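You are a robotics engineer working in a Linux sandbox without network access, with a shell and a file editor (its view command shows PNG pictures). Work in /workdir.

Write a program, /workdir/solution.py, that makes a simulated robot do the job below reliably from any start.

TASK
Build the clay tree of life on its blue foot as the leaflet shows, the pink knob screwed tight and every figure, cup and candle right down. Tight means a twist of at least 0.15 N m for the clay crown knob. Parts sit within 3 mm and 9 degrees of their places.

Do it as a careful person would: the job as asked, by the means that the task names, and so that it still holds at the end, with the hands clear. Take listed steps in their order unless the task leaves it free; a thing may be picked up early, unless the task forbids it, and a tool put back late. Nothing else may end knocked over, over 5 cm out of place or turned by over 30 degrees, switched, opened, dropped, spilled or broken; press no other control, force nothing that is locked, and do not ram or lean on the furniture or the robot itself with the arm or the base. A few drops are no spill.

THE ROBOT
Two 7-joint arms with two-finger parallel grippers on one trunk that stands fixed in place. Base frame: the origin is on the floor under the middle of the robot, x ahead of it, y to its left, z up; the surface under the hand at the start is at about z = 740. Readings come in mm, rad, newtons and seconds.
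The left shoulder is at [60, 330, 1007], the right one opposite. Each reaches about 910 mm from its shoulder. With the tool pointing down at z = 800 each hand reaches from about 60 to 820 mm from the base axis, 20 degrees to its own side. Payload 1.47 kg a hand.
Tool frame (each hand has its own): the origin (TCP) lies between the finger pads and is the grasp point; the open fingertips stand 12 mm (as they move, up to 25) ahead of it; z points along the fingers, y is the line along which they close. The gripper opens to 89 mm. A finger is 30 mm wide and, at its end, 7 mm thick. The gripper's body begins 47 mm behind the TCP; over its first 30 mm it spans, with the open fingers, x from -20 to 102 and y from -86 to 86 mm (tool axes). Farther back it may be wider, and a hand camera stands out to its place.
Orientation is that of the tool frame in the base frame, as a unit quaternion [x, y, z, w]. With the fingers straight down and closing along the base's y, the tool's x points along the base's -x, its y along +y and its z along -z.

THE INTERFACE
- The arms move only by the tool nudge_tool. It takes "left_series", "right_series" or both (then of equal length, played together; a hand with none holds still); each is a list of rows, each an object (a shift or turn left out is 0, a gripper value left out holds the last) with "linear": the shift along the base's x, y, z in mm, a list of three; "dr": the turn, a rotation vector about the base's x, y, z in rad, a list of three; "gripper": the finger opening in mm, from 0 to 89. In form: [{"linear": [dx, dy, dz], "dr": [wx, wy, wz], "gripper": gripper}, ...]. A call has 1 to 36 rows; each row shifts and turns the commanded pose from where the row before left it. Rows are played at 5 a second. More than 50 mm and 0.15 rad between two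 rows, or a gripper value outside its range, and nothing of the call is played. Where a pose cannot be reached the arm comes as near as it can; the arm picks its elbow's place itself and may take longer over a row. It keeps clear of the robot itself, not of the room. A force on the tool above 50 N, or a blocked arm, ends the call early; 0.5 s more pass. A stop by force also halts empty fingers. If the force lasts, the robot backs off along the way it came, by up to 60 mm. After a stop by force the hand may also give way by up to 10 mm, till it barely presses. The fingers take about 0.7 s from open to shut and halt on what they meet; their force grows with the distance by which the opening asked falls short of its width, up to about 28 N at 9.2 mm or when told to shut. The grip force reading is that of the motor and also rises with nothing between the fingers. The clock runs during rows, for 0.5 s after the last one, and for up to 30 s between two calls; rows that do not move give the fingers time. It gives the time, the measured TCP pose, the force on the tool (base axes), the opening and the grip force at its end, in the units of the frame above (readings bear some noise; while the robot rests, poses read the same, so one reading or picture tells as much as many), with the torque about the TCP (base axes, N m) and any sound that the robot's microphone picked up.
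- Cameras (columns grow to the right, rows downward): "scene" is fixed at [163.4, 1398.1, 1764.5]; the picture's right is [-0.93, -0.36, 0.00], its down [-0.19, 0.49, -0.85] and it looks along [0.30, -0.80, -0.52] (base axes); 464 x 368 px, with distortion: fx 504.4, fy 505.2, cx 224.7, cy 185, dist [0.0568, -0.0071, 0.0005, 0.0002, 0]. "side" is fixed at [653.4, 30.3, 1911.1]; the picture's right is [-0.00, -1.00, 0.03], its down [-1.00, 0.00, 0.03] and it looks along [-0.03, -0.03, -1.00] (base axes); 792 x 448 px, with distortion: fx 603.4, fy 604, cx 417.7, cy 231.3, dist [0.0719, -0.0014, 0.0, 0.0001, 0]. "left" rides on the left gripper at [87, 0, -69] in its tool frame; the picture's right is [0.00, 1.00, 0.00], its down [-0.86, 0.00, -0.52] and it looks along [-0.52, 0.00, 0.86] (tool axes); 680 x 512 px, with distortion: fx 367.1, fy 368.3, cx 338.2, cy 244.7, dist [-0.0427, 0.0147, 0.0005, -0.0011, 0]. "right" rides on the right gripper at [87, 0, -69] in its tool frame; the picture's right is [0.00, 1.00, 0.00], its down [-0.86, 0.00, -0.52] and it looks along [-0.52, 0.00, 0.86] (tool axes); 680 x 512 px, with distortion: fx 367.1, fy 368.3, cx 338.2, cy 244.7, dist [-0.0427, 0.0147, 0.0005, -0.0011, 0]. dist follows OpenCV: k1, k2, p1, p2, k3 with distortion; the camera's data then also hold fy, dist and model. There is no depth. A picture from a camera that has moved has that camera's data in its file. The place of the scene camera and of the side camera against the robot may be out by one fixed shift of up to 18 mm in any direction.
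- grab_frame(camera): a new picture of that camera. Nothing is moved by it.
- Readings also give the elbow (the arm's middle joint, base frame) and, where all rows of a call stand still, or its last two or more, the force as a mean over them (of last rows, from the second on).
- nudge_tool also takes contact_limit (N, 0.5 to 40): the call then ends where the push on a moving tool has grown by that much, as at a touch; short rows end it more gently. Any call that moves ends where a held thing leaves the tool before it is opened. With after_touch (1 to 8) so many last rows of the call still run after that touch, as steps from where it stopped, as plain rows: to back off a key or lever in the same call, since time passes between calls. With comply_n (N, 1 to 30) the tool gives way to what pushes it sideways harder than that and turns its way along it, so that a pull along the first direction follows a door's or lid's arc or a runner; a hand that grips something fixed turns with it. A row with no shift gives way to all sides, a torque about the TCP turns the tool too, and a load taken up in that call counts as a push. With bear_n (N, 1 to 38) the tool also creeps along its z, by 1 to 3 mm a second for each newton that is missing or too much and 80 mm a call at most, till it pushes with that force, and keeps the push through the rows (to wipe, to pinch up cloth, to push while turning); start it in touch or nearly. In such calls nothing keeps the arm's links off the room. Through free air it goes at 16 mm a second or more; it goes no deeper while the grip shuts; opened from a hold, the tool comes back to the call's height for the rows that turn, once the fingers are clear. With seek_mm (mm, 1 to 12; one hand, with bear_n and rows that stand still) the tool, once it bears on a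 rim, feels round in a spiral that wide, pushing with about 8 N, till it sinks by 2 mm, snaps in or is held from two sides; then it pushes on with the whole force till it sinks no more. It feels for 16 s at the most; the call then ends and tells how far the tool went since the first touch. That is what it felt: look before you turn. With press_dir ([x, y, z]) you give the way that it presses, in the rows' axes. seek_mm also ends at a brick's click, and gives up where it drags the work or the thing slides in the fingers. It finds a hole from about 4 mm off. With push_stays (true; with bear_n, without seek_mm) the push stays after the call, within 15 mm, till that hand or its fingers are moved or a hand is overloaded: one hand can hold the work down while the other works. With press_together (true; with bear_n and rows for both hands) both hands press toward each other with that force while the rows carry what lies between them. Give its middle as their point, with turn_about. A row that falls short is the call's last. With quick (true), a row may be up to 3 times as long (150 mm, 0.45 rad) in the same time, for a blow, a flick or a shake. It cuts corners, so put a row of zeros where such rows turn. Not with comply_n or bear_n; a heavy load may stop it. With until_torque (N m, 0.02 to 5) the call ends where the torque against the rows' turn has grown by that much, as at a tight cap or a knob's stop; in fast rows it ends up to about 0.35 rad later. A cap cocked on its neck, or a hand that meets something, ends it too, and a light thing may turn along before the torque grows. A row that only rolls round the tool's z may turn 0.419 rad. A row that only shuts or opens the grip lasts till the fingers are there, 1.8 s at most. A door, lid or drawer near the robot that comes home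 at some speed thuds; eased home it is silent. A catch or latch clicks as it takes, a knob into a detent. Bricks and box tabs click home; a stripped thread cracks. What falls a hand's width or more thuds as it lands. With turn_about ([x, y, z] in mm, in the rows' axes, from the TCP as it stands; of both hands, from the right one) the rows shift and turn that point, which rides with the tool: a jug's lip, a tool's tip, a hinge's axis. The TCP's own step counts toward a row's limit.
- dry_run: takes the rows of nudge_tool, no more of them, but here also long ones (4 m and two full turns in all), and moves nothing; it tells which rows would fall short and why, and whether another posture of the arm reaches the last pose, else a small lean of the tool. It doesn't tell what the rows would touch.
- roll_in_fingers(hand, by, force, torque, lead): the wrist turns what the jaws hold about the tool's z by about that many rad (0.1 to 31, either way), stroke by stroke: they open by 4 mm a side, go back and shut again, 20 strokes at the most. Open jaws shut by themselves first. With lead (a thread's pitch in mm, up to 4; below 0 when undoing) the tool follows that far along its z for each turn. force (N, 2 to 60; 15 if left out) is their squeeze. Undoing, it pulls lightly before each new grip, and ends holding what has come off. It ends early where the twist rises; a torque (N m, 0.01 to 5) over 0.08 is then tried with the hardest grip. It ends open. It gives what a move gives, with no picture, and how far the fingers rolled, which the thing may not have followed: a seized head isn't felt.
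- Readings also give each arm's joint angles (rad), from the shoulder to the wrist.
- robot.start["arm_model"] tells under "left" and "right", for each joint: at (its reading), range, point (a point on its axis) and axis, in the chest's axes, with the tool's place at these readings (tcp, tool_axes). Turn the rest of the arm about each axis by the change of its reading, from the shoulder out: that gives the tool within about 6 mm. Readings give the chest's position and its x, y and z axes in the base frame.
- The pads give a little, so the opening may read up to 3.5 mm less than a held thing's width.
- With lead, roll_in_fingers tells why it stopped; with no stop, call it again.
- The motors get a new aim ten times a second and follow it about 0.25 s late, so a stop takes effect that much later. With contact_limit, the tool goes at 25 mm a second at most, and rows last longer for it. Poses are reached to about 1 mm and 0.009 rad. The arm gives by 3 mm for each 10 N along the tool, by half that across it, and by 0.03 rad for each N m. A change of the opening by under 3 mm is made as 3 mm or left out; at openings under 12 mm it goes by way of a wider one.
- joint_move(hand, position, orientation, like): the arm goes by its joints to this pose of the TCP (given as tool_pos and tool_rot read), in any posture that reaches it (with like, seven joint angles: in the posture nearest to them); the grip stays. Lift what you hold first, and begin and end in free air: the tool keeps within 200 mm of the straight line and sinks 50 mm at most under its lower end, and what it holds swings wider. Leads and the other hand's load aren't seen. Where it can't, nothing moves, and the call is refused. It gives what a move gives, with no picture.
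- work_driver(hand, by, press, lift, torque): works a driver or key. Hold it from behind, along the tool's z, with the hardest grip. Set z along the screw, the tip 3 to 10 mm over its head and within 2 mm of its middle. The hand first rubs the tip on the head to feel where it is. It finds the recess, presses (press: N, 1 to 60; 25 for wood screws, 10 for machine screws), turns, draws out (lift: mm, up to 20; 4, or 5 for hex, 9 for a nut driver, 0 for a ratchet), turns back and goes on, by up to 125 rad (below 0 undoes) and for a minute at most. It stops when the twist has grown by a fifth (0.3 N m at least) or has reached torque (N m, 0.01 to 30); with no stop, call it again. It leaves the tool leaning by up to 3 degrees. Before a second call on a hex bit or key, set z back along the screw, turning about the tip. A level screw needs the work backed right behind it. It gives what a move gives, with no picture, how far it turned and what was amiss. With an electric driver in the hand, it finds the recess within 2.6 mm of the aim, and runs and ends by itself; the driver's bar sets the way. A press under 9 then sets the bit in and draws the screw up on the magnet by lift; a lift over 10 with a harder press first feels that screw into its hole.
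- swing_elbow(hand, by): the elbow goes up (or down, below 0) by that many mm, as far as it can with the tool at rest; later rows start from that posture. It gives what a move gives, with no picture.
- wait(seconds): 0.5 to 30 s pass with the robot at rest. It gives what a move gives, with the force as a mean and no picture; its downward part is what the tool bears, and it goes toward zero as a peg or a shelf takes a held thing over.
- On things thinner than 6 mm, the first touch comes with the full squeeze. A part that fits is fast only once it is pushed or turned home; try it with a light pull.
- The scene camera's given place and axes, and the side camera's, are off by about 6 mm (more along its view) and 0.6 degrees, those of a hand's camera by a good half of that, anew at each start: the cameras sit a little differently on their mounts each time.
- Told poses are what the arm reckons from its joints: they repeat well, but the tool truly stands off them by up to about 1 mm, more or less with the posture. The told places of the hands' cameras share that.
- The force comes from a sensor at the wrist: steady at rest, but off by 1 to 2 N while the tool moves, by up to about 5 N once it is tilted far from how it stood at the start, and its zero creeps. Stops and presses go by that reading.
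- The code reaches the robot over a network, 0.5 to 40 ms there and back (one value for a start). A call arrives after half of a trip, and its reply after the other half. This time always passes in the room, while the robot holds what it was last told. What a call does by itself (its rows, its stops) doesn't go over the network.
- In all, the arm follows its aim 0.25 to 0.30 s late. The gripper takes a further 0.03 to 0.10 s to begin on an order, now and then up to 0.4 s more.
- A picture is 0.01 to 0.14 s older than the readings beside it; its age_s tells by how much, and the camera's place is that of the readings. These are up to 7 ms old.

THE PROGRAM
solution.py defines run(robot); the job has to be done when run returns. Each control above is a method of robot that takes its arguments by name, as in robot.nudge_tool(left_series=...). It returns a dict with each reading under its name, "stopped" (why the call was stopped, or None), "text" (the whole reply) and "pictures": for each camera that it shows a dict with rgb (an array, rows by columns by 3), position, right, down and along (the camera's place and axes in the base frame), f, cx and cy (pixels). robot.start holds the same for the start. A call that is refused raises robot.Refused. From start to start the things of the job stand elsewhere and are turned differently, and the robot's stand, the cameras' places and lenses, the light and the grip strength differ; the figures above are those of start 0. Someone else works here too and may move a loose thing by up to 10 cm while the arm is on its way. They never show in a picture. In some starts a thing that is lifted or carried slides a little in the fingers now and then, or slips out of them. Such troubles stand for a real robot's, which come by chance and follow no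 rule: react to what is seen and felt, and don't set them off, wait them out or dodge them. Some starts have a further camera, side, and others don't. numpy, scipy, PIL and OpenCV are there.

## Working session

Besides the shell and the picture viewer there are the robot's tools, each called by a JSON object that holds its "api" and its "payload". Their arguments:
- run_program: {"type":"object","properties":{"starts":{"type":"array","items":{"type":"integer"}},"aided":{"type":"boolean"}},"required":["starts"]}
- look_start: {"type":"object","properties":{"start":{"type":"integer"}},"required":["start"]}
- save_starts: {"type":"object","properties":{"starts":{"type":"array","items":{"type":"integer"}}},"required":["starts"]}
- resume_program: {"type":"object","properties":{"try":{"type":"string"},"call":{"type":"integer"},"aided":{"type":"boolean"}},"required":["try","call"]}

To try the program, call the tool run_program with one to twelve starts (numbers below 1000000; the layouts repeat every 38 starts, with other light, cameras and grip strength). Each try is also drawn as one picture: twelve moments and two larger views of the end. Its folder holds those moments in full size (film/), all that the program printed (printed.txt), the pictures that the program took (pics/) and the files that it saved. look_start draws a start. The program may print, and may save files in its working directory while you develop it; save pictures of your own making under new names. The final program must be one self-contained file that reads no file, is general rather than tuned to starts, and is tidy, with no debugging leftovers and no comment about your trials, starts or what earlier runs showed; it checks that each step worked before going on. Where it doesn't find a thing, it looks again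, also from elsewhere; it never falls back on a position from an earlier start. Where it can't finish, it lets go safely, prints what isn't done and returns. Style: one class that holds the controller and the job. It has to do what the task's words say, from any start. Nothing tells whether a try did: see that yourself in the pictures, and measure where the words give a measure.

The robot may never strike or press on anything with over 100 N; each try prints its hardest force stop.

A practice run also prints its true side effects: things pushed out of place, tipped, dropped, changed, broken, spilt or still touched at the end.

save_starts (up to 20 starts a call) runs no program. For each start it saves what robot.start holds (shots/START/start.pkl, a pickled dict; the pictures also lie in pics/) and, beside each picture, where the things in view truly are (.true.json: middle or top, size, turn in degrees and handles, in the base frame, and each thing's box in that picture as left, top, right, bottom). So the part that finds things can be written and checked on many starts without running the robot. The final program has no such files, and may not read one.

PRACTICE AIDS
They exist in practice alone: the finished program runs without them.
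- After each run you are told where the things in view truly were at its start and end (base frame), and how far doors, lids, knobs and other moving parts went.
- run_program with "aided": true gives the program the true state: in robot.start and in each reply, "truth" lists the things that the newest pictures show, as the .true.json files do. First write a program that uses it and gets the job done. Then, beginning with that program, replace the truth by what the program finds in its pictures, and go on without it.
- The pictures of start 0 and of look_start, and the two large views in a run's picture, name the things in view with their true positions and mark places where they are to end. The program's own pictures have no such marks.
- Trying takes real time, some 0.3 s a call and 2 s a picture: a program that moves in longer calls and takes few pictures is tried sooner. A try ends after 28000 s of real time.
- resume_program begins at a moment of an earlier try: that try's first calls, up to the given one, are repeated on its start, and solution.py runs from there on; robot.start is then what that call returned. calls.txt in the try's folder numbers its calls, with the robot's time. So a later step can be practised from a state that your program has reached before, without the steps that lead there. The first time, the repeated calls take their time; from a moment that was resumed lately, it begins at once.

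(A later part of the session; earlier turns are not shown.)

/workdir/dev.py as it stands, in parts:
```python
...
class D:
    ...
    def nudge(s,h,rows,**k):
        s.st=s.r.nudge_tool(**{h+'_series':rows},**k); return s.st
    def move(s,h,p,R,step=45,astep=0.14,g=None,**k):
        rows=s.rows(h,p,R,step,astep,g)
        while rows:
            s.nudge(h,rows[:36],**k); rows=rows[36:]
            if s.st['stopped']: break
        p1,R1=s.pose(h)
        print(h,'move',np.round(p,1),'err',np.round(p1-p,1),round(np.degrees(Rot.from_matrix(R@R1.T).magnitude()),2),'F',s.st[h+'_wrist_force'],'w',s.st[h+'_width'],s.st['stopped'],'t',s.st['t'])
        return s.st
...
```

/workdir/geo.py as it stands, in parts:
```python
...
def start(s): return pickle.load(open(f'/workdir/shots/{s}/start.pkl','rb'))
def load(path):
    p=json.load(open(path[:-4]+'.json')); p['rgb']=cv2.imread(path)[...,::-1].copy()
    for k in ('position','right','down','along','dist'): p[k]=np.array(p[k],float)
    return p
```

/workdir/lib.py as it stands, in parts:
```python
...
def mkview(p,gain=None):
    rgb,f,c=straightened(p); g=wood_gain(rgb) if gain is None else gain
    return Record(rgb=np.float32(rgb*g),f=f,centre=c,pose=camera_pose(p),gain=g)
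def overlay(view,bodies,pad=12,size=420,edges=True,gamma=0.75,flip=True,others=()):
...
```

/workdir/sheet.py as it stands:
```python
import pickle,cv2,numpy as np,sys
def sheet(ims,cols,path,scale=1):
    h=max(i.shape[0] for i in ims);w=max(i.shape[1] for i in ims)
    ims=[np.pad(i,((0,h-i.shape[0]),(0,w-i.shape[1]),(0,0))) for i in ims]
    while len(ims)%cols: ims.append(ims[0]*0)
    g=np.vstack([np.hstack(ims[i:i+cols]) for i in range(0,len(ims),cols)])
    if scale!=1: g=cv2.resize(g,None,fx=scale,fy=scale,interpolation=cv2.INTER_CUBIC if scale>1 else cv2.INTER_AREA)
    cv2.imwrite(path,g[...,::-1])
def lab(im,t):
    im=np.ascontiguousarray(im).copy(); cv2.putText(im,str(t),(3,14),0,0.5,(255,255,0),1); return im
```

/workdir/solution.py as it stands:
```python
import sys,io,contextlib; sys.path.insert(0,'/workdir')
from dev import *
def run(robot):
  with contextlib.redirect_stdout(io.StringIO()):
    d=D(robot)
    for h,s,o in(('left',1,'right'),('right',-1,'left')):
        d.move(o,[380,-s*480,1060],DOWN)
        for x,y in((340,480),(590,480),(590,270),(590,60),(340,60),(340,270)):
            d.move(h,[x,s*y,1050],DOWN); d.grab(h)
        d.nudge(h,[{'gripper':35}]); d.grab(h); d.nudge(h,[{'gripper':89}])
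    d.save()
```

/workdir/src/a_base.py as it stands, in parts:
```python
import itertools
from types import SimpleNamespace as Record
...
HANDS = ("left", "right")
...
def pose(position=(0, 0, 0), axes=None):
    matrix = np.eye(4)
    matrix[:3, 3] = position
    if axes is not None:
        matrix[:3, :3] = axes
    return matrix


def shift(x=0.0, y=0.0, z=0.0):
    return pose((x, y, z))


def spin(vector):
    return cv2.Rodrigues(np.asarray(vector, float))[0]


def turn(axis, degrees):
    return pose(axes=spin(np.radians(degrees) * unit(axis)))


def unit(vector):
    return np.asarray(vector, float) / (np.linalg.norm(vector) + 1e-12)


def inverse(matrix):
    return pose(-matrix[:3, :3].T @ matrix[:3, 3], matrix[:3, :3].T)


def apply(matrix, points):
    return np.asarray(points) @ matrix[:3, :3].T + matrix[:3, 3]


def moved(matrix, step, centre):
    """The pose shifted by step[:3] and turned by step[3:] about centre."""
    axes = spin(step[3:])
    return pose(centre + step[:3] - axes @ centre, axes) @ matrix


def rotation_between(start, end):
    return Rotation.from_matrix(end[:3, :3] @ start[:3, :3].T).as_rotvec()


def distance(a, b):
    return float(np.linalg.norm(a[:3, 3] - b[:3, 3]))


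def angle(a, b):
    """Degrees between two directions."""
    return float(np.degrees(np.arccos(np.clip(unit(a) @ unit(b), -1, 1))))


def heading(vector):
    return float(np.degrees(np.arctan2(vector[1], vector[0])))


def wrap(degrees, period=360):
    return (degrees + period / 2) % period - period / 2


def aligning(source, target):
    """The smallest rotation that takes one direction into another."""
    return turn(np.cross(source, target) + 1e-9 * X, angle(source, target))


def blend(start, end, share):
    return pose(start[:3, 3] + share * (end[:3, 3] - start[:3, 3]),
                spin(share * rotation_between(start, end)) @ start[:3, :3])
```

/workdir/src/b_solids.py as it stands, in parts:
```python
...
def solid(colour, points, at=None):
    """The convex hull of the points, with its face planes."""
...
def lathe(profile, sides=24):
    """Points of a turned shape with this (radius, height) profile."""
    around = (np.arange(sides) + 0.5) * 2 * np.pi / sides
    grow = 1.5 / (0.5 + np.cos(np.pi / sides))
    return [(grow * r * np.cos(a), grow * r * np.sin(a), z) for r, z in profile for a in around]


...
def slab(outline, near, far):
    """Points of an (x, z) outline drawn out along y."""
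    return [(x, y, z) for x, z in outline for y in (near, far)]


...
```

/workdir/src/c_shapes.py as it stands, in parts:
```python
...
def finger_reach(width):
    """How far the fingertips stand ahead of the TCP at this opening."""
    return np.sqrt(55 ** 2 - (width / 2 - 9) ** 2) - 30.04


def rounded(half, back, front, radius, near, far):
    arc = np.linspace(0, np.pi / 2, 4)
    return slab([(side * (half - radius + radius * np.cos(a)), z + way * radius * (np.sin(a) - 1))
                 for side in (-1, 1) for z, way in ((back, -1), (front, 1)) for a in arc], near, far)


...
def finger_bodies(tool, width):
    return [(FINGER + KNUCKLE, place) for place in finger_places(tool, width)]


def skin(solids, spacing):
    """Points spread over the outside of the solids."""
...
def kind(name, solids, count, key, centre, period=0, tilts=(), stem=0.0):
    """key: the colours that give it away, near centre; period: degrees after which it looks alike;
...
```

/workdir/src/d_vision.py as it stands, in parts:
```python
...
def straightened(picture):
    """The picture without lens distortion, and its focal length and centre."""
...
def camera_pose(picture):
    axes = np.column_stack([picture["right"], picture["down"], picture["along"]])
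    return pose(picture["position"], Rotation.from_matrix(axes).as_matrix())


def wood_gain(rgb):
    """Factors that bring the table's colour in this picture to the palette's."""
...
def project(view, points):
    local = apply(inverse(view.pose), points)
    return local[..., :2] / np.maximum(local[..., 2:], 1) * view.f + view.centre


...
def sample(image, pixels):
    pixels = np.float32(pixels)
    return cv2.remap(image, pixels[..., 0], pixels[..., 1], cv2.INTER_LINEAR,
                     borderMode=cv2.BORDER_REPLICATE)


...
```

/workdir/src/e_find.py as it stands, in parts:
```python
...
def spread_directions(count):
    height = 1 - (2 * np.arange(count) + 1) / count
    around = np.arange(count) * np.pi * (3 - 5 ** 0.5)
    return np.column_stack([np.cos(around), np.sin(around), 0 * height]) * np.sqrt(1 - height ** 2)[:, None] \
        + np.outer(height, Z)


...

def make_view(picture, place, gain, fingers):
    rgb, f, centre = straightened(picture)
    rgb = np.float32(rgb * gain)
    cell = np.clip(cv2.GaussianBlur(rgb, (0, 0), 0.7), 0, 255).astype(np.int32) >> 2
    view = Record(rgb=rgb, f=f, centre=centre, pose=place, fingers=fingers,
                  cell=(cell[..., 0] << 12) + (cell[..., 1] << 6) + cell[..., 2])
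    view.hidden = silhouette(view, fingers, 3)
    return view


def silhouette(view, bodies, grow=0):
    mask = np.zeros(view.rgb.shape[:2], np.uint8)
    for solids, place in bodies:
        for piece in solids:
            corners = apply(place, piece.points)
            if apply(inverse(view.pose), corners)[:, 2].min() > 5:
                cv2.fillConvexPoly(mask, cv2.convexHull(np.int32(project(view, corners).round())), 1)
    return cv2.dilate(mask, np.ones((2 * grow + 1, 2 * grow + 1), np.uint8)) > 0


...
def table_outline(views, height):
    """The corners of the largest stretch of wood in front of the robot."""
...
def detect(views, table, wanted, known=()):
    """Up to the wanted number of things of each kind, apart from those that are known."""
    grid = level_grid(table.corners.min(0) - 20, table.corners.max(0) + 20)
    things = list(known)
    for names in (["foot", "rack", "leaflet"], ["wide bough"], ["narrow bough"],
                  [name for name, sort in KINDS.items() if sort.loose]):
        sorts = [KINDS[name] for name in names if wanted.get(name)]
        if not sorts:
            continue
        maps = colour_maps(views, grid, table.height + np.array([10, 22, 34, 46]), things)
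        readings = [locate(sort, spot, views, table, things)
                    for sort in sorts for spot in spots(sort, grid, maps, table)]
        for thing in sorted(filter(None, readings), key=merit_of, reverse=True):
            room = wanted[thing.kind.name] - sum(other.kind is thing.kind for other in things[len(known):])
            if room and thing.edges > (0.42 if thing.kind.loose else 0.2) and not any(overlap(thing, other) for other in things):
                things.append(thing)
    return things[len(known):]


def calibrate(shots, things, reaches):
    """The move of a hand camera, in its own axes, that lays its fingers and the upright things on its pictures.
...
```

```bash
cd /workdir && python3 - <<'EOF'
from lib import *
S=pickle.load(open('runs/005_start0/shots.pkl','rb'))
print([(i,p['cam'],p['tag']) for i,p in enumerate(S)])
print(open('runs/005_start0/solution.py').read())
sheet([lab(np.uint8(255*(p['rgb']/255)**0.5),i) for i,p in enumerate(S[:12])],4,'tmp/a.png',0.55)
EOF
```

```text
[(0, 'left', 'still'), (1, 'left', 'still'), (2, 'left', 'still'), (3, 'left', 'still'), (4, 'right', 'y0g89'), (5, 'left', 'own89'), (6, 'right', 'y0g60'), (7, 'left', 'own60'), (8, 'right', 'y0g35'), (9, 'left', 'own35'), (10, 'right', 'y0g20'), (11, 'left', 'own20'), (12, 'right', 'y0g6'), (13, 'left', 'own6'), (14, 'right', 'y0g0'), (15, 'left', 'own0'), (16, 'right', 'y90g89'), (17, 'right', 'y90g60'), (18, 'right', 'y90g35'), (19, 'right', 'y90g20'), (20, 'right', 'y90g6'), (21, 'right', 'y90g0'), (22, 'right', 'y180')]
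import sys; sys.path.insert(0,'/workdir')
from dev import *
from kin import Arm
def run(robot):
    d=D(robot); A={h:Arm(robot.start,h) for h in('left','right')}
    def jm(h,p,R,seed=None):
        q,e=A[h].ik(np.array(p,float),R,d.st[h+'_joint angles'] if seed is None else seed)
        t=d.st['t']
        try: d.st=robot.joint_move(hand=h,position=list(map(float,p)),orientation=list(Rot.from_matrix(R).as_quat()),like=list(map(float,q)))
        except robot.Refused as x: print('refused',x); return
        p1,R1=d.pose(h); p2,R2,_,_=A[h].fk(d.st[h+'_joint angles'])
        print(h,'e',round(e,4),q.round(2),np.round(d.st[h+'_joint angles'],2),'err',(p1-p).round(1),'fk',(p2-p1).round(1),'dt',d.st['t']-t,d.st['stopped'])
    print(time.time())
    for i in range(4):
        d.st=robot.wait(seconds=0.5); p=d.grab('left','still'); print(d.st['left_tool_pos'],d.st['left_tool_rot'],p['position'],p['along'],d.st['left_width'])
    print(time.time())
    jm('right',[450,-420,1050],DOWN)
    print(d.st['text'])
    jm('left',[480,0,1000],DOWN)
    # right camera looks at left gripper from -y
    p,R=d.campose([480,0,1070],[0,1,-0.1],330,[0,0,1]); jm('right',p,R)
    print(robot.dry_run(left_series=[{'dr':[0,0,-3.0]}])['text'])
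    for yaw in (0,90):
        d.move('left',[480,0,1000],Rz(yaw)@DOWN)
        for g in (89,60,35,20,6,0):
            d.nudge('left',[{'gripper':g}]); print(g,d.st['left_width'],d.st['left_gripper_force'],d.st['t']); d.grab('right',f'y{yaw}g{g}'); d.shots[-1]['other']=(d.pose('left'),d.st['left_width'])
            if yaw==0: d.grab('left',f'own{g}')
    d.move('left',[480,0,1000],Rz(180)@DOWN,g=89); d.grab('right','y180'); d.shots[-1]['other']=(d.pose('left'),d.st['left_width'])
    jm('right',[450,-420,1050],DOWN)
    jm('left',[480,100,1050],Rz(-60)@DOWN,[0.48,-0.089,0.045,1.944,0.003,1.286,2.6])
    jm('left',[480,100,1050],DOWN,robot.start['left_joint angles'])
    for i in range(3):
        d.nudge('left',[{'linear':[0,0,0]}]); print(d.st['left_tool_pos'],d.st['t'])
    for i in range(6):
        d.nudge('left',[{'linear':[0.4,0,0]}]); print(d.st['left_tool_pos'],d.st['t'])
    d.save()
```

View /workdir/tmp/a.png

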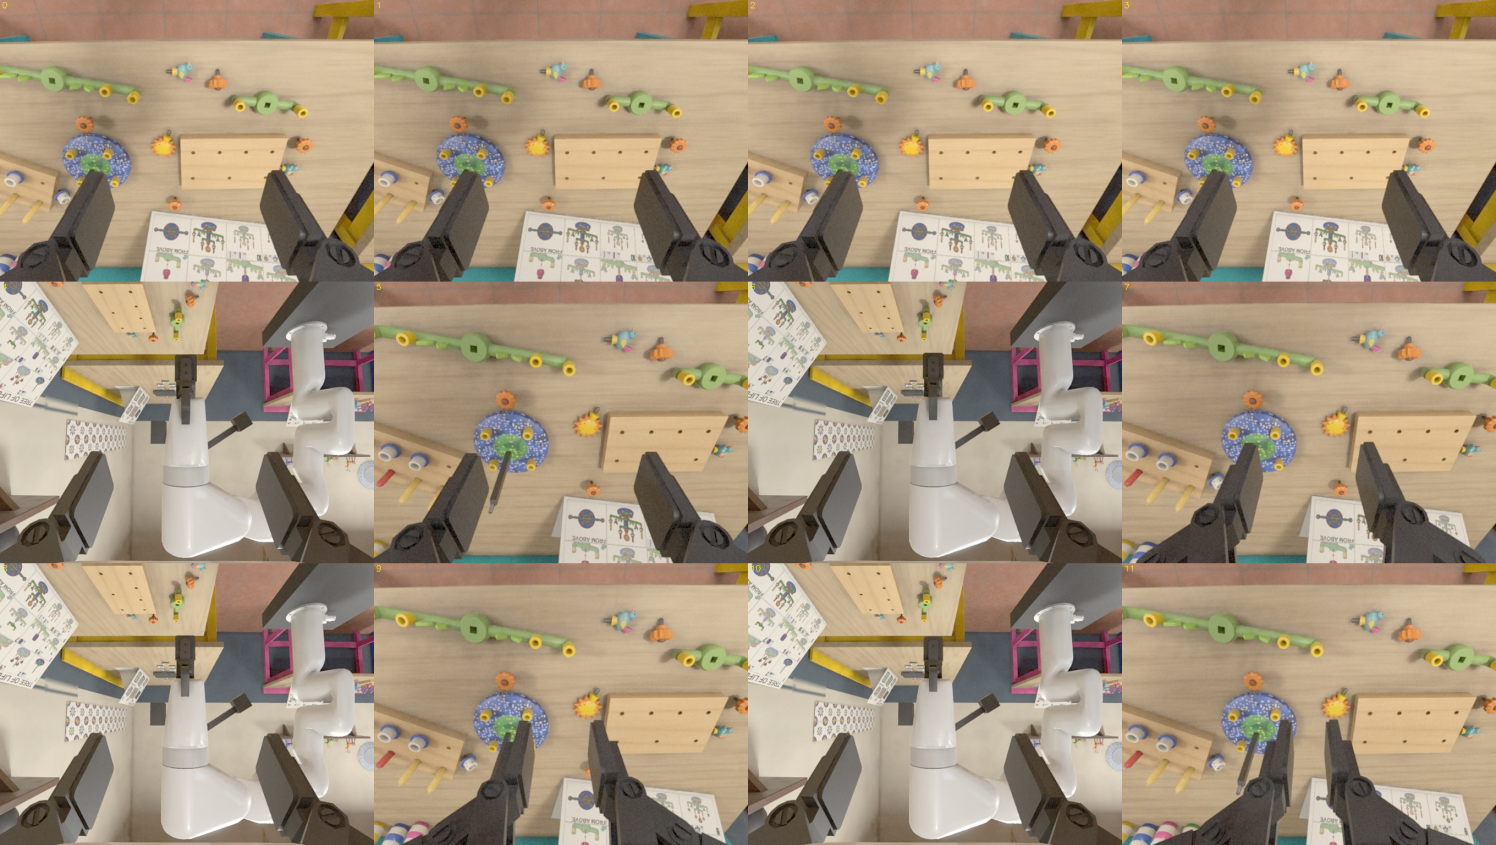

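```bash
cd /workdir && python3 - <<'EOF'
from lib import *
S=pickle.load(open('runs/005_start0/shots.pkl','rb'))
m=moved(np.eye(4),np.r_[1.32,0.9,-5.54,np.array([-0.98,-0.26,-0.98])/200],np.zeros(3))
ims=[]
for i,ax in((8,0),(18,1),(16,1)):
    p=S[i]; v=mkview(p); v.pose=v.pose@m; T=pose(*p['other'][0])
    k=2.4; us=np.arange(-100,130 if ax==0 else 100,1/k); zs=np.arange(-300,35,1/k); U,Zs=np.meshgrid(us,zs)
    P=np.zeros(U.shape+(3,)); P[...,ax]=U; P[...,2]=Zs
    im=np.uint8(255*(np.clip(sample(v.rgb,project(v,apply(T,P))),0,255)/255)**0.6)
    for u in range(-100,130,20): cv2.line(im,(int((u+100)*k),0),(int((u+100)*k),999),(0,120,255) if u else (255,0,0),1); cv2.putText(im,str(u),(int((u+100)*k),10),0,.35,(255,0,0))
    for z in range(-300,35,20): cv2.line(im,(0,int((z+300)*k)),(999,int((z+300)*k)),(0,120,255) if z else (255,0,0),1); cv2.putText(im,str(z),(0,int((z+300)*k)),0,.35,(255,0,0))
    ims.append(im)
sheet(ims,3,'tmp/a.png')
EOF
```

```text
(no output)
```

View /workdir/tmp/a.png

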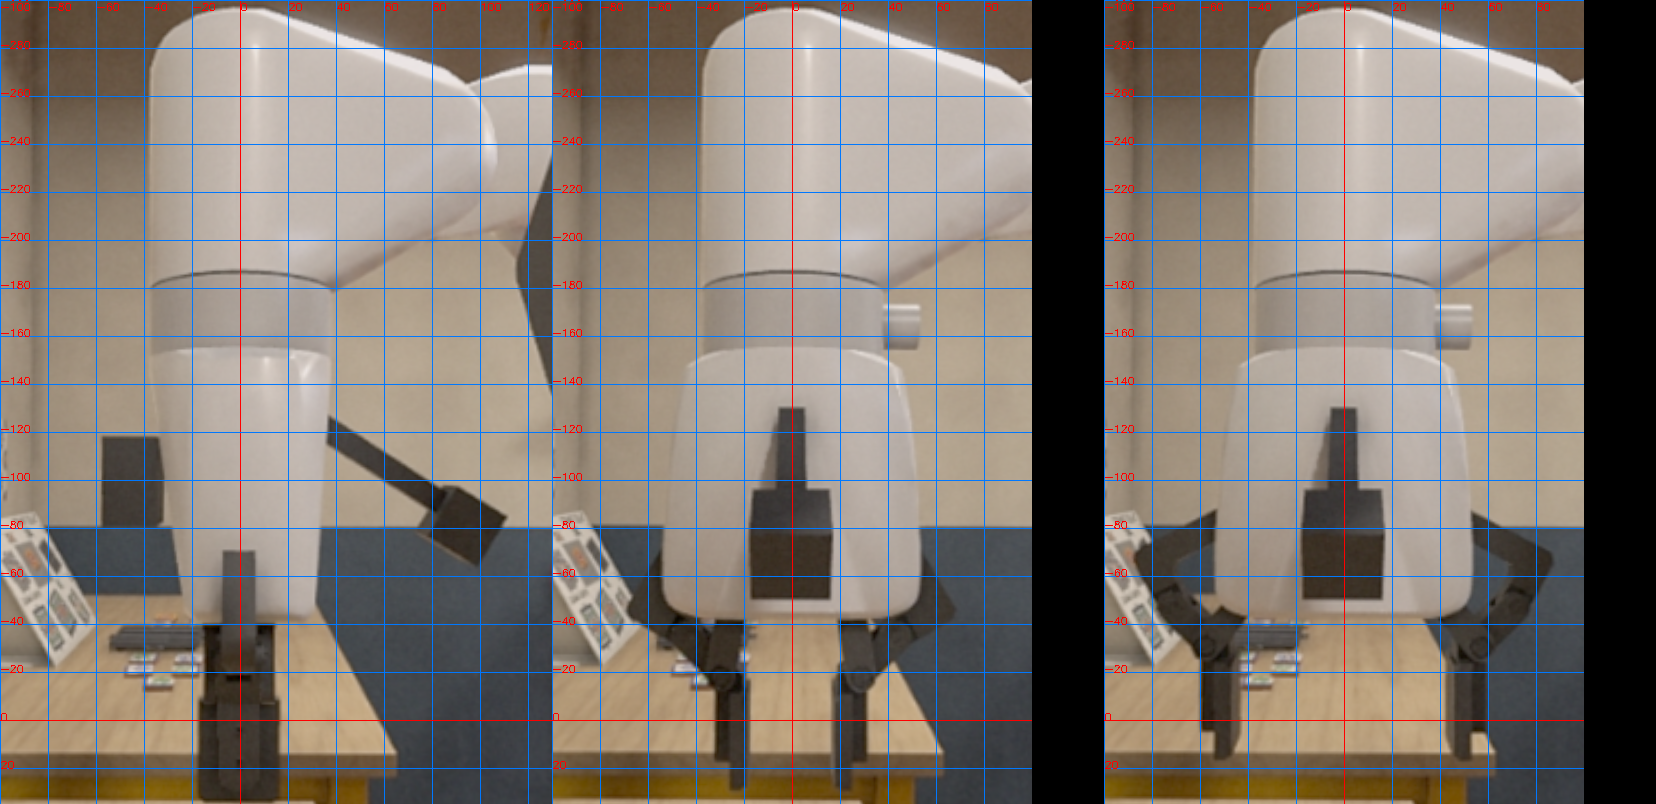

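```bash
cd /workdir && tail -12 runs/005_start0/printed.txt && cat > src/f_arm.py <<'EOF'
# ---------------------------------------------------------------- the arms

DOWN = pose(axes=np.diag([1.0, -1.0, -1.0]))


def arm_model(start, hand):
    chest = pose(start["chest position"], np.transpose(start["chest axes"]))
    model = start["arm_model"][hand]
    axes = Rotation.from_matrix(np.transpose(model["tool_axes"])).as_matrix()
    low, high = np.transpose(model["range"])
    return Record(at=np.array(model["at"]), low=low + 0.08, high=high - 0.08, points=apply(chest, model["point"]),
                  axes=np.array([unit(chest[:3, :3] @ axis) for axis in model["axis"]]),
                  tool=chest @ pose(model["tcp"], axes), shoulder=apply(chest, model["point"][0]))


def forward(arm, angles):
    """The tool's pose and each joint's point and axis at these joint angles."""
    axes, offset = np.eye(3), np.zeros(3)
    points, pivots = np.empty((2, 7, 3))
    for k, change in enumerate(angles - arm.at):
        points[k], pivots[k] = axes @ arm.points[k] + offset, axes @ arm.axes[k]
        axes = axes @ spin(arm.axes[k] * change)
        offset = points[k] - axes @ arm.points[k]
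    return pose(offset, axes) @ arm.tool, points, pivots


def solve(arm, goal, angles):
    """Joint angles near the given ones, with the elbow up, that bring the tool to the goal; or None."""
    angles = np.clip(angles, arm.low, arm.high)
    for attempt in range(30):
        tool, points, pivots = forward(arm, angles)
        error = np.r_[(goal[:3, 3] - tool[:3, 3]) / 300, cv2.Rodrigues(goal[:3, :3] @ tool[:3, :3].T)[0].ravel()]
        if error @ error < 4e-6:
            return angles
        slopes = np.r_[np.cross(pivots, tool[:3, 3] - points).T / 300, pivots.T]
        drift = np.array([0, 0, -0.2 * angles[2] * (attempt < 8), 0, 0, 0, 0])
        step = drift + slopes.T @ np.linalg.solve(slopes @ slopes.T + 2e-3 * np.eye(6), error - slopes @ drift)
        angles = np.clip(angles + step * min(1, 0.5 / np.abs(step).max()), arm.low, arm.high)
    return None


def posture(arm, goal):
    """Joint angles for the goal in the arm's plain posture, or None."""
    wrist = apply(goal, (0, 0, -247)) - arm.shoulder
    if np.linalg.norm(wrist) > 722:
        return None
    stretch = np.clip(np.linalg.norm(wrist) / 720, 0.4, 0.95)
    angles = np.array([np.radians(heading(wrist)) * np.sign(arm.axes[0, 2]), 2.2 * stretch - 1.4, 0,
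                       3.5 - 2.6 * stretch, 0, 1.0, 0])
    tool = forward(arm, angles)[0]
    twist = heading(goal[:3, :3].T @ aligning(tool[:3, 2], goal[:3, 2])[:3, :3] @ tool[:3, 0])
    angles[6] = -np.radians(twist) * np.sign(arm.axes[6] @ arm.tool[:3, 2])
    return solve(arm, goal, angles)


# ---------------------------------------------------------------- room to move

def hull(solids):
    """The solids' face planes side by side, for quick gaps."""
    return Record(normals=np.concatenate([piece.normals for piece in solids]).T,
                  offsets=np.concatenate([piece.offsets for piece in solids]),
                  starts=np.cumsum([0] + [len(piece.offsets) for piece in solids[:-1]]),
                  corners=np.concatenate([piece.points for piece in solids]), solids=solids)


def gaps(shape, points):
    """At least how far each point lies outside the shape."""
    return np.maximum.reduceat(points @ shape.normals + shape.offsets, shape.starts, axis=1).min(1)


@functools.cache
def gripper(width):
    tip, half = finger_reach(width), width / 2
    finger = [rounded(16, tip - 41.3, tip, 3.9, half, half + 6.9),
              box((-8.2, 8.2), (half + 6.9, half + 13.8), (tip - 50, tip - 9.4)),
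              box((-15, 15), (half + 3, half + 19), (tip - 39,)) + box((-15, 15), (14, 45), (-85,))
              + box((-7, 7), (half + 39,), (tip - 58, tip - 68))]
    trunk = [box((-22, 29), (-52, 52), (-45,)) + box((-38, 38), (-52, 52), (-150,)),
             slab([(30, -130), (30, -117), (82, -87), (87, -96)], -6, 6),
             slab([(73, -78), (87, -99), (112, -85), (98, -63)], -14, 14),
             lathe([(38, -150), (38, -297)], 8)]
    return hull([solid("dark", points, turn(Z, side)) for points in finger for side in (0, 180)]
                + [solid("white", points) for points in trunk])


@functools.cache
def gripper_skin(width):
    return np.concatenate([skin(gripper(width).solids[:4], 2.5), skin(gripper(width).solids[4:], 7)])


@functools.cache
def envelope(name):
    """A slightly coarse hull of a part, for carrying it past other things."""
    sort = KINDS[name]
    normals = spread_directions(40)
    piece = Record(normals=normals, offsets=-(sort.corners @ normals.T).max(0),
                   points=sort.corners[ConvexHull(sort.corners).vertices])
    return hull([piece])


def cloud(points, floor=-np.inf):
    """Points to keep clear of, sorted into cubes of 30 mm, over a level floor."""
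    points = np.concatenate([*points, np.full((1, 3), 1e4)])
    points = points[points[:, 2] > floor + 1]
    cubes = np.floor(points / 30).astype(int)
    _, first, cube = np.unique(cubes @ (1, 1000, 1000000), return_index=True, return_inverse=True)
    return Record(points=points, cube=cube, centres=(cubes[first] + 0.5) * 30, floor=floor)


def clearance(shape, place, obstacles, enough):
    """The gap between a posed shape and the obstacles, up to enough."""
    back = inverse(place)
    near = gaps(shape, apply(back, obstacles.centres)) < enough + 26
    gap = min(enough, (shape.corners @ place[2, :3]).min() + place[2, 3] - obstacles.floor)
    if near.any():
        gap = min(gap, gaps(shape, apply(back, obstacles.points[near[obstacles.cube]])).min())
    return gap


def limb_points(arm, angles):
    """Points along the forearm and wrist, each within 52 mm of the arm's skin."""
    tool, joints, _ = forward(arm, angles)
    return np.concatenate([np.linspace(joints[3], joints[5], 10), np.linspace(joints[5], apply(tool, (0, 0, -247)), 3)])


def limb_clearance(arm, angles, obstacles):
    limb = limb_points(arm, angles)
    points = obstacles.centres[obstacles.centres[:, 2] > limb[:, 2].min() - 150]
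    return min(np.linalg.norm(points[:, None] - limb, axis=2).min() - 15, limb[:, 2].min() - obstacles.floor) - 52
EOF
sed -i 's/^import itertools/import functools\nimport itertools/' src/a_base.py
python3 - <<'EOF'
from lib import *
import time
np.set_printoptions(suppress=True,precision=2,linewidth=150)
st=pickle.load(open('shots/0/start.pkl','rb'))
for h in HANDS:
    arm=arm_model(st,h)
    t=time.time(); 
    for yaw in (0,60,120,170,-170,-90):
        print(h,yaw,posture(arm,shift(500,0,800)@turn(Z,yaw)@DOWN))
    print(time.time()-t)
arm=arm_model(st,'right')
for z in (780,900,1000,1050):
  print(z,[(tilt,max([r for r in range(400,950,5) if posture(arm,shift(60+r,-330,z)@turn(Y,-tilt)@DOWN) is not None])) for tilt in (-30,-15,0,10,20,30,45,60,75)])
rng=np.random.default_rng(0); ok=0;miss=0;t=time.time()
for i in range(300):
    G=shift(rng.uniform(300,800),rng.uniform(-600,200),rng.uniform(770,1000))@turn(Z,rng.uniform(-180,180))@turn(Y,rng.uniform(-70,30))@DOWN
    q=posture(arm,G); ok+=q is not None
    if q is None and np.linalg.norm(apply(G,(0,0,-247))-arm.shoulder)<722:
        miss+=any(solve(arm,G,np.array([0,.3,0,1.3,a,1,b])) is not None for a in(-1.5,0,1.5) for b in (-2,0,2))
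print(ok,miss,time.time()-t)
EOF
```

```text
right e 0.0 [ 1.07  1.27 -2.19  1.97  1.01  1.98  2.03] [ 1.09  1.24 -2.18  1.97  0.99  1.95  2.04] err [ 0.  -0.2  0.4] fk [-0.1 -0.2 -0. ] dt 1.8999999999999986 None
left e 0.0 [ 0.47 -0.    0.03  1.81  0.    1.34  2.6 ] [ 0.69 -0.01 -0.19  1.81  0.    1.33  2.6 ] err [-0.3  0.2  0.1] fk [ 0.1  0.1 -0.6] dt 2.8999999999999986 None
left e 0.0 [ 0.47 -0.    0.03  1.81  0.    1.34 -2.64] [ 0.6  -0.   -0.1   1.81 -0.    1.34 -2.64] err [-0.1 -0.3 -0.5] fk [ 0.4  0.2 -0.3] dt 6.600000000000001 None
[479.9, 99.8, 1049.5] 44.8
[479.9, 99.8, 1049.5] 45.5
[479.9, 99.7, 1049.5] 46.3
[479.9, 99.8, 1049.5] 47.1
[481.0, 100.2, 1049.6] 47.8
[480.9, 100.1, 1049.6] 48.6
[481.9, 100.7, 1049.8] 49.4
[481.7, 100.3, 1049.8] 50.1
[481.7, 100.3, 1049.9] 50.9
left 0 [ 0.64  0.48 -0.    1.9  -0.    0.76  0.64]
left 60 [ 0.64  0.48 -0.    1.9  -0.    0.76  1.69]
left 120 [ 0.64  0.48 -0.    1.9  -0.    0.76  2.74]
left 170 [ 0.64  0.48 -0.    1.9  -0.    0.76 -2.67]
left -170 [ 0.64  0.48 -0.    1.9  -0.    0.76 -2.32]
left -90 [ 0.64  0.48 -0.    1.9   0.    0.76 -0.93]
0.00548100471496582
right 0 [ 0.64  0.48  0.    1.9  -0.    0.76  0.64]
right 60 [ 0.64  0.48  0.    1.9  -0.    0.76 -0.4 ]
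right 120 [ 0.64  0.48  0.    1.9  -0.    0.76 -1.45]
right 170 [ 0.64  0.48  0.    1.9  -0.    0.76 -2.32]
right -170 [ 0.64  0.48  0.    1.9  -0.    0.76 -2.67]
right -90 [ 0.64  0.48  0.    1.9  -0.    0.76  2.21]
0.004714488983154297
780 [(-30, 590), (-15, 655), (0, 720), (10, 760), (20, 805), (30, 835), (45, 865), (60, 875), (75, 860)]
900 [(-30, 575), (-15, 640), (0, 705), (10, 750), (20, 795), (30, 835), (45, 875), (60, 895), (75, 895)]
1000 [(-30, 540), (-15, 605), (0, 675), (10, 725), (20, 770), (30, 815), (45, 865), (60, 895), (75, 905)]
1050 [(-30, 520), (-15, 585), (0, 655), (10, 705), (20, 750), (30, 795), (45, 855), (60, 890), (75, 905)]
221 7 0.6104099750518799
```

```bash
cd /workdir && cat > src/h_job.py <<'EOF'
# ---------------------------------------------------------------- the robot at work

class Trouble(Exception):
    """A step that did not work and may be tried again."""


def other(hand):
    return HANDS[1 - HANDS.index(hand)]


class TreeBuilder:
    """Drives both arms and builds the tree."""

    def __init__(self, robot):
        self.robot = robot
        self.now = robot.start
        self.arms = {hand: arm_model(robot.start, hand) for hand in HANDS}
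        self.mounts = {hand: np.eye(4) for hand in HANDS}
        self.gains = {}
        self.table = Record(height=740.0, corners=None)
        self.things = []
        self.held = {}

    # -- readings

    def call(self, name, **arguments):
        self.now = getattr(self.robot, name)(**arguments)
        return self.now["stopped"]

    def tool(self, hand):
        return pose(self.now[f"{hand}_tool_pos"], Rotation.from_quat(self.now[f"{hand}_tool_rot"]).as_matrix())

    def angles(self, hand):
        return np.array(self.now[f"{hand}_joint angles"])

    def width(self, hand):
        return float(np.clip(self.now[f"{hand}_width"], 0, 89))

    def force(self, hand):
        return np.array(self.now[f"{hand}_wrist_force"])

    def side(self, hand):
        return np.sign(self.arms[hand].shoulder[1])

    # -- moving

    def play(self, hand, poses, opening=None, **options):
        """Moves the hand through the poses, one row each."""
        rows = [{"linear": (b[:3, 3] - a[:3, 3]).tolist(), "dr": rotation_between(a, b).tolist()}
                for a, b in zip([self.tool(hand), *poses], poses)]
        if opening is not None:
            rows[0]["gripper"] = float(np.clip(opening, 0, 89))
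        for first in range(0, len(rows), 36):
            if self.call("nudge_tool", **{f"{hand}_series": rows[first:first + 36]}, **options):
                return self.now["stopped"]
        return None

    def glide(self, hand, goal, stride=45.0, opening=None, **options):
        return self.play(hand, eased([self.tool(hand), goal], stride), opening, **options)

    def jaws(self, hand, opening):
        self.call("nudge_tool", **{f"{hand}_series": [{"gripper": float(np.clip(opening, 0, 89))}]})

    def settle(self, hand, goal):
        """Takes up the slack that is left after a move."""
        for _ in range(4):
            tool = self.tool(hand)
            if distance(tool, goal) < 0.35 and np.linalg.norm(rotation_between(tool, goal)) < 0.006:
                return
            self.glide(hand, goal)

    def obstacles(self, hand=None, without=()):
        """All things at rest, and for a hand also the other arm with what it holds."""
        moving = [grip.thing for grip in self.held.values()]
        points = [apply(thing.pose, thing.kind.skin) for thing in self.things
                  if not any(thing is each for each in [*moving, *without])]
        if hand:
            far = other(hand)
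            points.append(apply(self.tool(far), gripper_skin(round(self.width(far)))))
            points.append((limb_points(self.arms[far], self.angles(far))[:, None] + 52 * spread_directions(24)).reshape(-1, 3))
        return cloud(points, self.table.height)

    def room(self, hand, tool, obstacles, enough):
        """The gap round the hand and its load at this pose."""
        gap = clearance(gripper(round(self.width(hand))), tool, obstacles, enough)
        if hand in self.held:
            grip = self.held[hand]
            gap = min(gap, clearance(envelope(grip.thing.kind.name), tool @ grip.part, obstacles, enough))
        return gap

    def route(self, hand, goal):
        """Stretches of poses that lead to the goal as low as is safe, or None."""
        arm, start, obstacles = self.arms[hand], self.tool(hand), self.obstacles(hand)
        final = posture(arm, goal)
        if final is None:
            return None
        ends = [self.room(hand, end, obstacles, 22) - 2 for end in (start, goal)]
        low, high = sorted((start[2, 3], goal[2, 3]))
        for level, pull in [(None, 0)] + [(high + rise, pull) for rise in (0, 35, 70, 110, 160, 220, 290) for pull in (0, 110)]:
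            above = [end if level is None else pose(np.r_[end[:2, 3] + pull * unit((arm.shoulder - end[:3, 3])[:2]), level], end[:3, :3])
                     for end in (start, goal)]
            stretches = [between(start, above[0]), swung(arm, self.angles(hand), final, *above), between(above[1], goal)]
            if all(self.room(hand, tool, obstacles, 22)
                   >= min(20, *(gap + 0.3 * distance(tool, end) + 30 * np.linalg.norm(rotation_between(tool, end))
                                for gap, end in zip(ends, (start, goal))))
                   for stretch in stretches for tool in stretch) and self.follows(hand, sum(stretches, []), obstacles):
                return [stretch for stretch in stretches if len(stretch) > 1]
        return None

    def follows(self, hand, poses, obstacles):
        arm, angles = self.arms[hand], self.angles(hand)
        for tool in poses:
            angles = solve(arm, tool, angles)
            if angles is None or limb_clearance(arm, angles, obstacles) < 10:
                return False
        return True

    def travel(self, hand, goal):
        stretches = self.route(hand, goal)
        if stretches is None:
            raise Trouble("no free way for the hand")
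        for stretch in stretches:
            if self.play(hand, eased(stretch, 45), **{}):
                raise Trouble(f"the hand was stopped: {self.now['stopped']}")
            if distance(self.tool(hand), stretch[-1]) > 5 or np.linalg.norm(rotation_between(self.tool(hand), stretch[-1])) > 0.05:
                raise Trouble("the hand fell short")

    def park(self, hand):
        self.travel(hand, shift(330, 520 * self.side(hand), 1040) @ DOWN)

    # -- looking

    def look(self, hand):
        picture = self.robot.grab_frame(camera=hand)["pictures"][hand]
        if hand not in self.gains:
            self.gains[hand] = wood_gain(np.float32(picture["rgb"]))
        bodies = finger_bodies(self.tool(hand), self.width(hand))
        return make_view(picture, camera_pose(picture) @ self.mounts[hand], self.gains[hand], bodies)

    def remount(self, hand, views, things, reaches):
        change, rise = calibrate(views, things, reaches)
        self.mounts[hand] = self.mounts[hand] @ change
        for view in views:
            view.pose = view.pose @ change
            view.hidden = silhouette(view, view.fingers, 3)
        return rise

    def survey(self):
        """Looks over the table with both hands, sets their cameras right and finds all things."""
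        views = {hand: [] for hand in HANDS}
        for hand in HANDS:
            back = turn(Z, 180) @ DOWN
            self.glide(other(hand), shift(380, -480 * self.side(hand), 1060) @ back)
            for x, y in ((340, 480), (590, 480), (590, 270), (590, 60), (340, 60), (340, 270)):
                self.glide(hand, shift(x, y * self.side(hand), 1050) @ back)
                views[hand].append(self.look(hand))
            self.jaws(hand, 35)
            views[hand].append(self.look(hand))
            self.jaws(hand, 89)
            gain = np.median([wood_gain(view.rgb) for view in views[hand]], 0)
            self.gains[hand] = self.gains[hand] * gain
            for view in views[hand]:
                develop(view, view.rgb * gain)
            self.remount(hand, views[hand][-2:], [], (22, 14, 8, 4, 3, 2, 2))
            for view in views[hand][:-2]:
                view.pose = view.pose @ self.mounts[hand]
                view.hidden = silhouette(view, view.fingers, 3)
        every = views["left"] + views["right"]
        self.table.corners = table_outline(every, self.table.height)
        marks = detect(every, self.table, {"foot": 1, "rack": 2, "wide bough": 1, "narrow bough": 1})
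        self.table.height += np.mean([self.remount(hand, views[hand], marks, (4, 3, 2, 2)) for hand in HANDS])
        self.things = detect(every, self.table, {name: sort.count for name, sort in KINDS.items()})
        return every
EOF
cat >> src/f_arm.py <<'EOF'


# ---------------------------------------------------------------- paths

def length(a, b):
    """The size of a move in mm, with a turn counted by the row's limits."""
    return max(distance(a, b), 330 * np.linalg.norm(rotation_between(a, b)))


def between(start, end):
    count = int(np.ceil(length(start, end) / 20 - 1e-3))
    return [start] + [blend(start, end, k / count) for k in range(1, count + 1)]


def swung(arm, first, last, start, end):
    """A straight move that rolls the hand the way round that its wrist can go."""
    lean = aligning(start[:3, 2], end[:3, 2])
    roll = heading((lean @ start)[:3, :3].T @ end[:3, 0])
    unrolled = solve(arm, end @ turn(Z, -roll) @ np.eye(4), first)
    if unrolled is None:
        unrolled = first
    needed = np.degrees(last[6] - unrolled[6]) * np.sign(arm.axes[6] @ arm.tool[:3, 2])
    roll = needed + wrap(roll - needed)
    upright = end @ turn(Z, -roll)
    count = int(np.ceil(max(distance(start, end), 5.8 * (abs(roll) + angle(start[:3, 2], end[:3, 2]))) / 20 - 1e-3))
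    return [start] + [blend(start, upright, k / count) @ turn(Z, roll * k / count) for k in range(1, count + 1)]


def eased(path, stride):
    """Poses along the path, one for each row, that start and end slowly."""
    along = np.cumsum([0] + [length(a, b) + 1e-6 for a, b in zip(path, path[1:])])
    pace = [1.0]
    while sum(pace) * stride < along[-1] * 1.02 or len(pace) < min(3, along[-1] / 6):
        count = len(pace) + 1
        pace = [min(1, 0.4 * (k + 1), 0.4 * (count - k)) for k in range(count)]
    places = np.interp(np.cumsum(pace) / sum(pace) * along[-1], along, np.arange(len(path)))
    return [blend(path[int(min(place, len(path) - 2))], path[int(min(place, len(path) - 2)) + 1],
                  place - int(min(place, len(path) - 2))) for place in places]
EOF
python3 - <<'EOF'
s=open('src/e_find.py').read()
a=s.index('def make_view'); b=s.index('def silhouette')
s=s[:a]+'''def develop(view, rgb):
    view.rgb = np.float32(rgb)
    cell = np.clip(cv2.GaussianBlur(view.rgb, (0, 0), 0.7), 0, 255).astype(np.int32) >> 2
    view.cell = (cell[..., 0] << 12) + (cell[..., 1] << 6) + cell[..., 2]


def make_view(picture, place, gain, fingers):
    rgb, f, centre = straightened(picture)
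    view = Record(f=f, centre=centre, pose=place, fingers=fingers)
    develop(view, rgb * gain)
    view.hidden = silhouette(view, fingers, 3)
    return view


'''+s[b:]
open('src/e_find.py','w').write(s)
EOF
cat > ex.py <<'EOF'
# experiment helpers
from lib import *
np.set_printoptions(suppress=True,precision=1,linewidth=170)
def save(b,name='state.pkl'):
    pickle.dump(dict(mounts=b.mounts,gains=b.gains,table=b.table,things=[(t.kind.name,t.pose) for t in b.things]),open(name,'wb'))
def load(robot,path):
    b=TreeBuilder(robot); st=pickle.load(open('/workdir/shots/0/start.pkl','rb')) if 'arm_model' not in robot.start else robot.start
    d=pickle.load(open(path,'rb')); b.mounts,b.gains,b.table=d['mounts'],d['gains'],d['table']
    b.things=[Record(kind=KINDS[n],pose=P) for n,P in d['things']]; return b
def near(b,name,xy): return min((t for t in b.things if t.kind.name==name),key=lambda t:np.linalg.norm(t.pose[:2,3]-xy))
def st(b,h,tag=''):
    n=b.now; print(f"{tag:10s}{b.tool(h)[:3,3]} F{b.force(h)} T{np.round(n[h+'_torque'],2).tolist()} w{n[h+'_width']} g{n[h+'_gripper_force']}",n['stopped'] or '')
def grip_pose(point,az,tilt,width,depth,lat=0):
    return pose(point)@turn(Z,az)@turn(Y,-tilt)@DOWN@shift(-lat,0,depth-finger_reach(width))
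def eye(b,h,target,az,tilt,dist):
    R=turn(Z,az)@turn(Y,-tilt)@DOWN
    return pose(target)@R@shift(-87+0.52*dist,0,69-0.855*dist)
PICS=[]
def pic(v,bodies,tag='',edges=True,pad=25): PICS.append(lab(overlay(v,bodies,pad=pad,size=300,edges=edges,flip=False),tag))
def dump(cols=5): sheet(PICS,cols,'/workdir/tmp/a.png')
EOF
cat > solution.py <<'EOF'
import sys; sys.path.insert(0,'/workdir')
from ex import *
def run(robot):
    b=TreeBuilder(robot); b.survey(); save(b); print(len(b.things),b.table.height)
    for h in HANDS: b.park(h); print(b.angles(h).round(2).tolist())
    P=[]
    for p in ((450,-300,1100),(450,-100,1200)):
        b.travel('right',shift(*p)@turn(Y,-100)@turn(Z,180)@DOWN@turn(Z,180)); v=b.look('right'); P.append(v); print(b.angles('right').round(2).tolist())
    pickle.dump([Record(rgb=v.rgb,f=v.f,centre=v.centre,pose=v.pose) for v in P],open('wall.pkl','wb'))
    sheet([np.uint8(np.clip(v.rgb,0,255)) for v in P],2,'/workdir/tmp/a.png')
    b.park('right')
EOF
```

```text
(no output)
```

{"api": "run_program", "payload": {"starts": [0]}}

```text
start 0: the program crashed; ended at 85 s after 40 calls; force stops 0; side effects: none; picture: runs/007_start0/film.png
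truly, at the start (base frame, mm): short trunk bead middle [469.0, -371.0, 751.0], turned 129.0 degrees; wide clay bough middle [458.0, -130.0, 765.0], turned -101.0 degrees; tall trunk bead middle [450.0, -448.0, 762.0], turned -148.0 degrees; narrow clay bough middle [507.0, 252.0, 764.0], turned -96.0 degrees; clay marigold middle [770.0, 72.0, 759.0], turned 63.0 degrees; clay candle cup middle [749.0, -212.0, 754.0], turned 79.0 degrees; long candle middle [764.0, -271.0, 783.0], turned -116.0 degrees; clay marigold middle [541.0, -92.0, 759.0], turned 0.0 degrees; clay candle cup middle [675.0, -289.0, 767.0], turned -116.0 degrees; long candle middle [739.0, -321.0, 783.0], turned -116.0 degrees; clay marigold middle [463.0, 159.0, 751.0], turned -104.0 degrees; clay candle cup middle [650.0, -339.0, 767.0], turned -116.0 degrees; short candle middle [715.0, -371.0, 773.0], turned -116.0 degrees; clay marigold middle [595.0, 345.0, 759.0], turned -107.0 degrees; clay candle cup middle [625.0, -389.0, 767.0], turned -116.0 degrees; short candle middle [690.0, -421.0, 773.0], turned -116.0 degrees
truly, at the end (base frame, mm): short trunk bead middle [469.0, -371.0, 751.0], turned 129.0 degrees; wide clay bough middle [458.0, -130.0, 765.0], turned -101.0 degrees; tall trunk bead middle [450.0, -448.0, 762.0], turned -148.0 degrees; narrow clay bough middle [507.0, 252.0, 764.0], turned -96.0 degrees; clay marigold middle [770.0, 72.0, 759.0], turned 63.0 degrees; clay candle cup middle [749.0, -212.0, 754.0], turned 79.0 degrees; long candle middle [764.0, -271.0, 783.0], turned -116.0 degrees; clay marigold middle [541.0, -92.0, 759.0], turned 0.0 degrees; clay candle cup middle [675.0, -289.0, 767.0], turned -116.0 degrees; long candle middle [739.0, -321.0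, 783.0], turned -116.0 degrees; clay marigold middle [463.0, 159.0, 751.0], turned -104.0 degrees; clay candle cup middle [650.0, -339.0, 767.0], turned -116.0 degrees; short candle middle [715.0, -371.0, 773.0], turned -116.0 degrees; clay marigold middle [595.0, 345.0, 759.0], turned -107.0 degrees; clay candle cup middle [625.0, -389.0, 767.0], turned -116.0 degrees; short candle middle [690.0, -421.0, 773.0], turned -116.0 degrees
24 739.7990912317623
[0.59, -0.88, -0.81, 2.26, -0.6, 1.58, 0.0]
[0.55, -0.85, -0.8, 2.26, -0.56, 1.56, -0.03]
[-0.52, -0.14, 0.7, 3.06, 0.19, -1.54, 0.06]
[-0.31, -0.32, 1.26, 2.53, 1.12, -1.12, -0.45]
Traceback (most recent call last):
  File "solution.py", line 11, in run
    b.park('right')
    ~~~~~~^^^^^^^^^
  File "/workdir/src/h_job.py", line 129, in park
    self.travel(hand, shift(330, 520 * self.side(hand), 1040) @ DOWN)
    ~~~~~~~~~~~^^^^^^^^^^^^^^^^^^^^^^^^^^^^^^^^^^^^^^^^^^^^^^^^^^^^^^
  File "/workdir/src/h_job.py", line 121, in travel
    raise Trouble("no free way for the hand")
lib.Trouble: no free way for the hand
```

View /workdir/tmp/a.png

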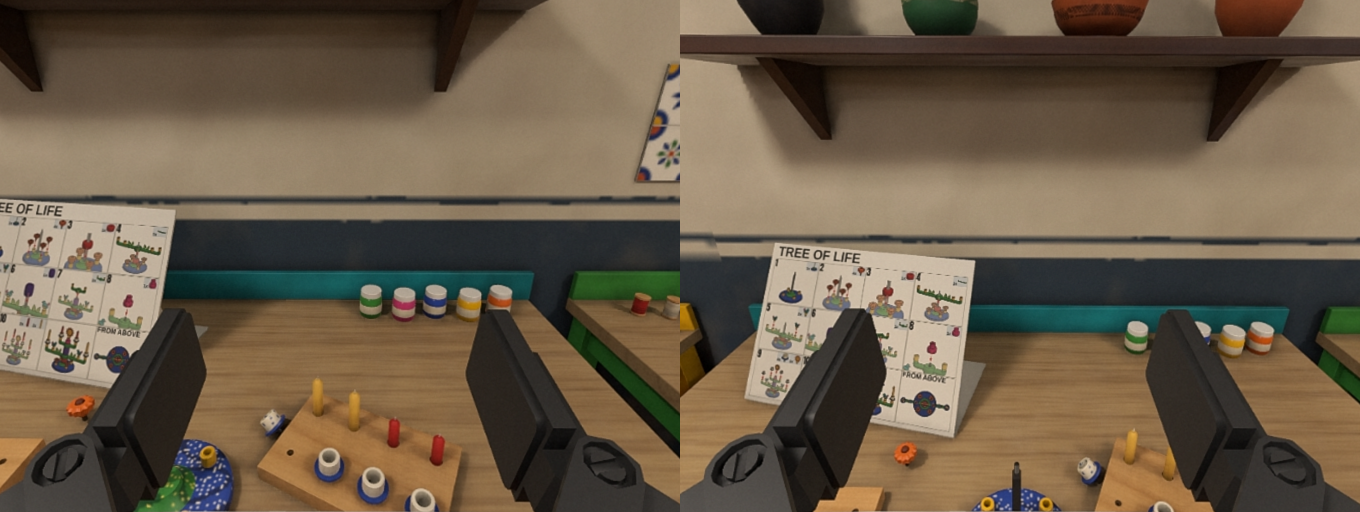

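```bash
cd /workdir && cat runs/007_start0/calls.txt | tail -12
```

```text
29 32.0 s grab_frame
30 33.2 s nudge_tool
31 33.2 s grab_frame
32 34.4 s nudge_tool
33 69.8 s nudge_tool
34 75.6 s nudge_tool
35 77.4 s nudge_tool
36 81.0 s nudge_tool
37 82.7 s nudge_tool
38 82.7 s grab_frame
39 84.7 s nudge_tool
40 84.7 s grab_frame
```

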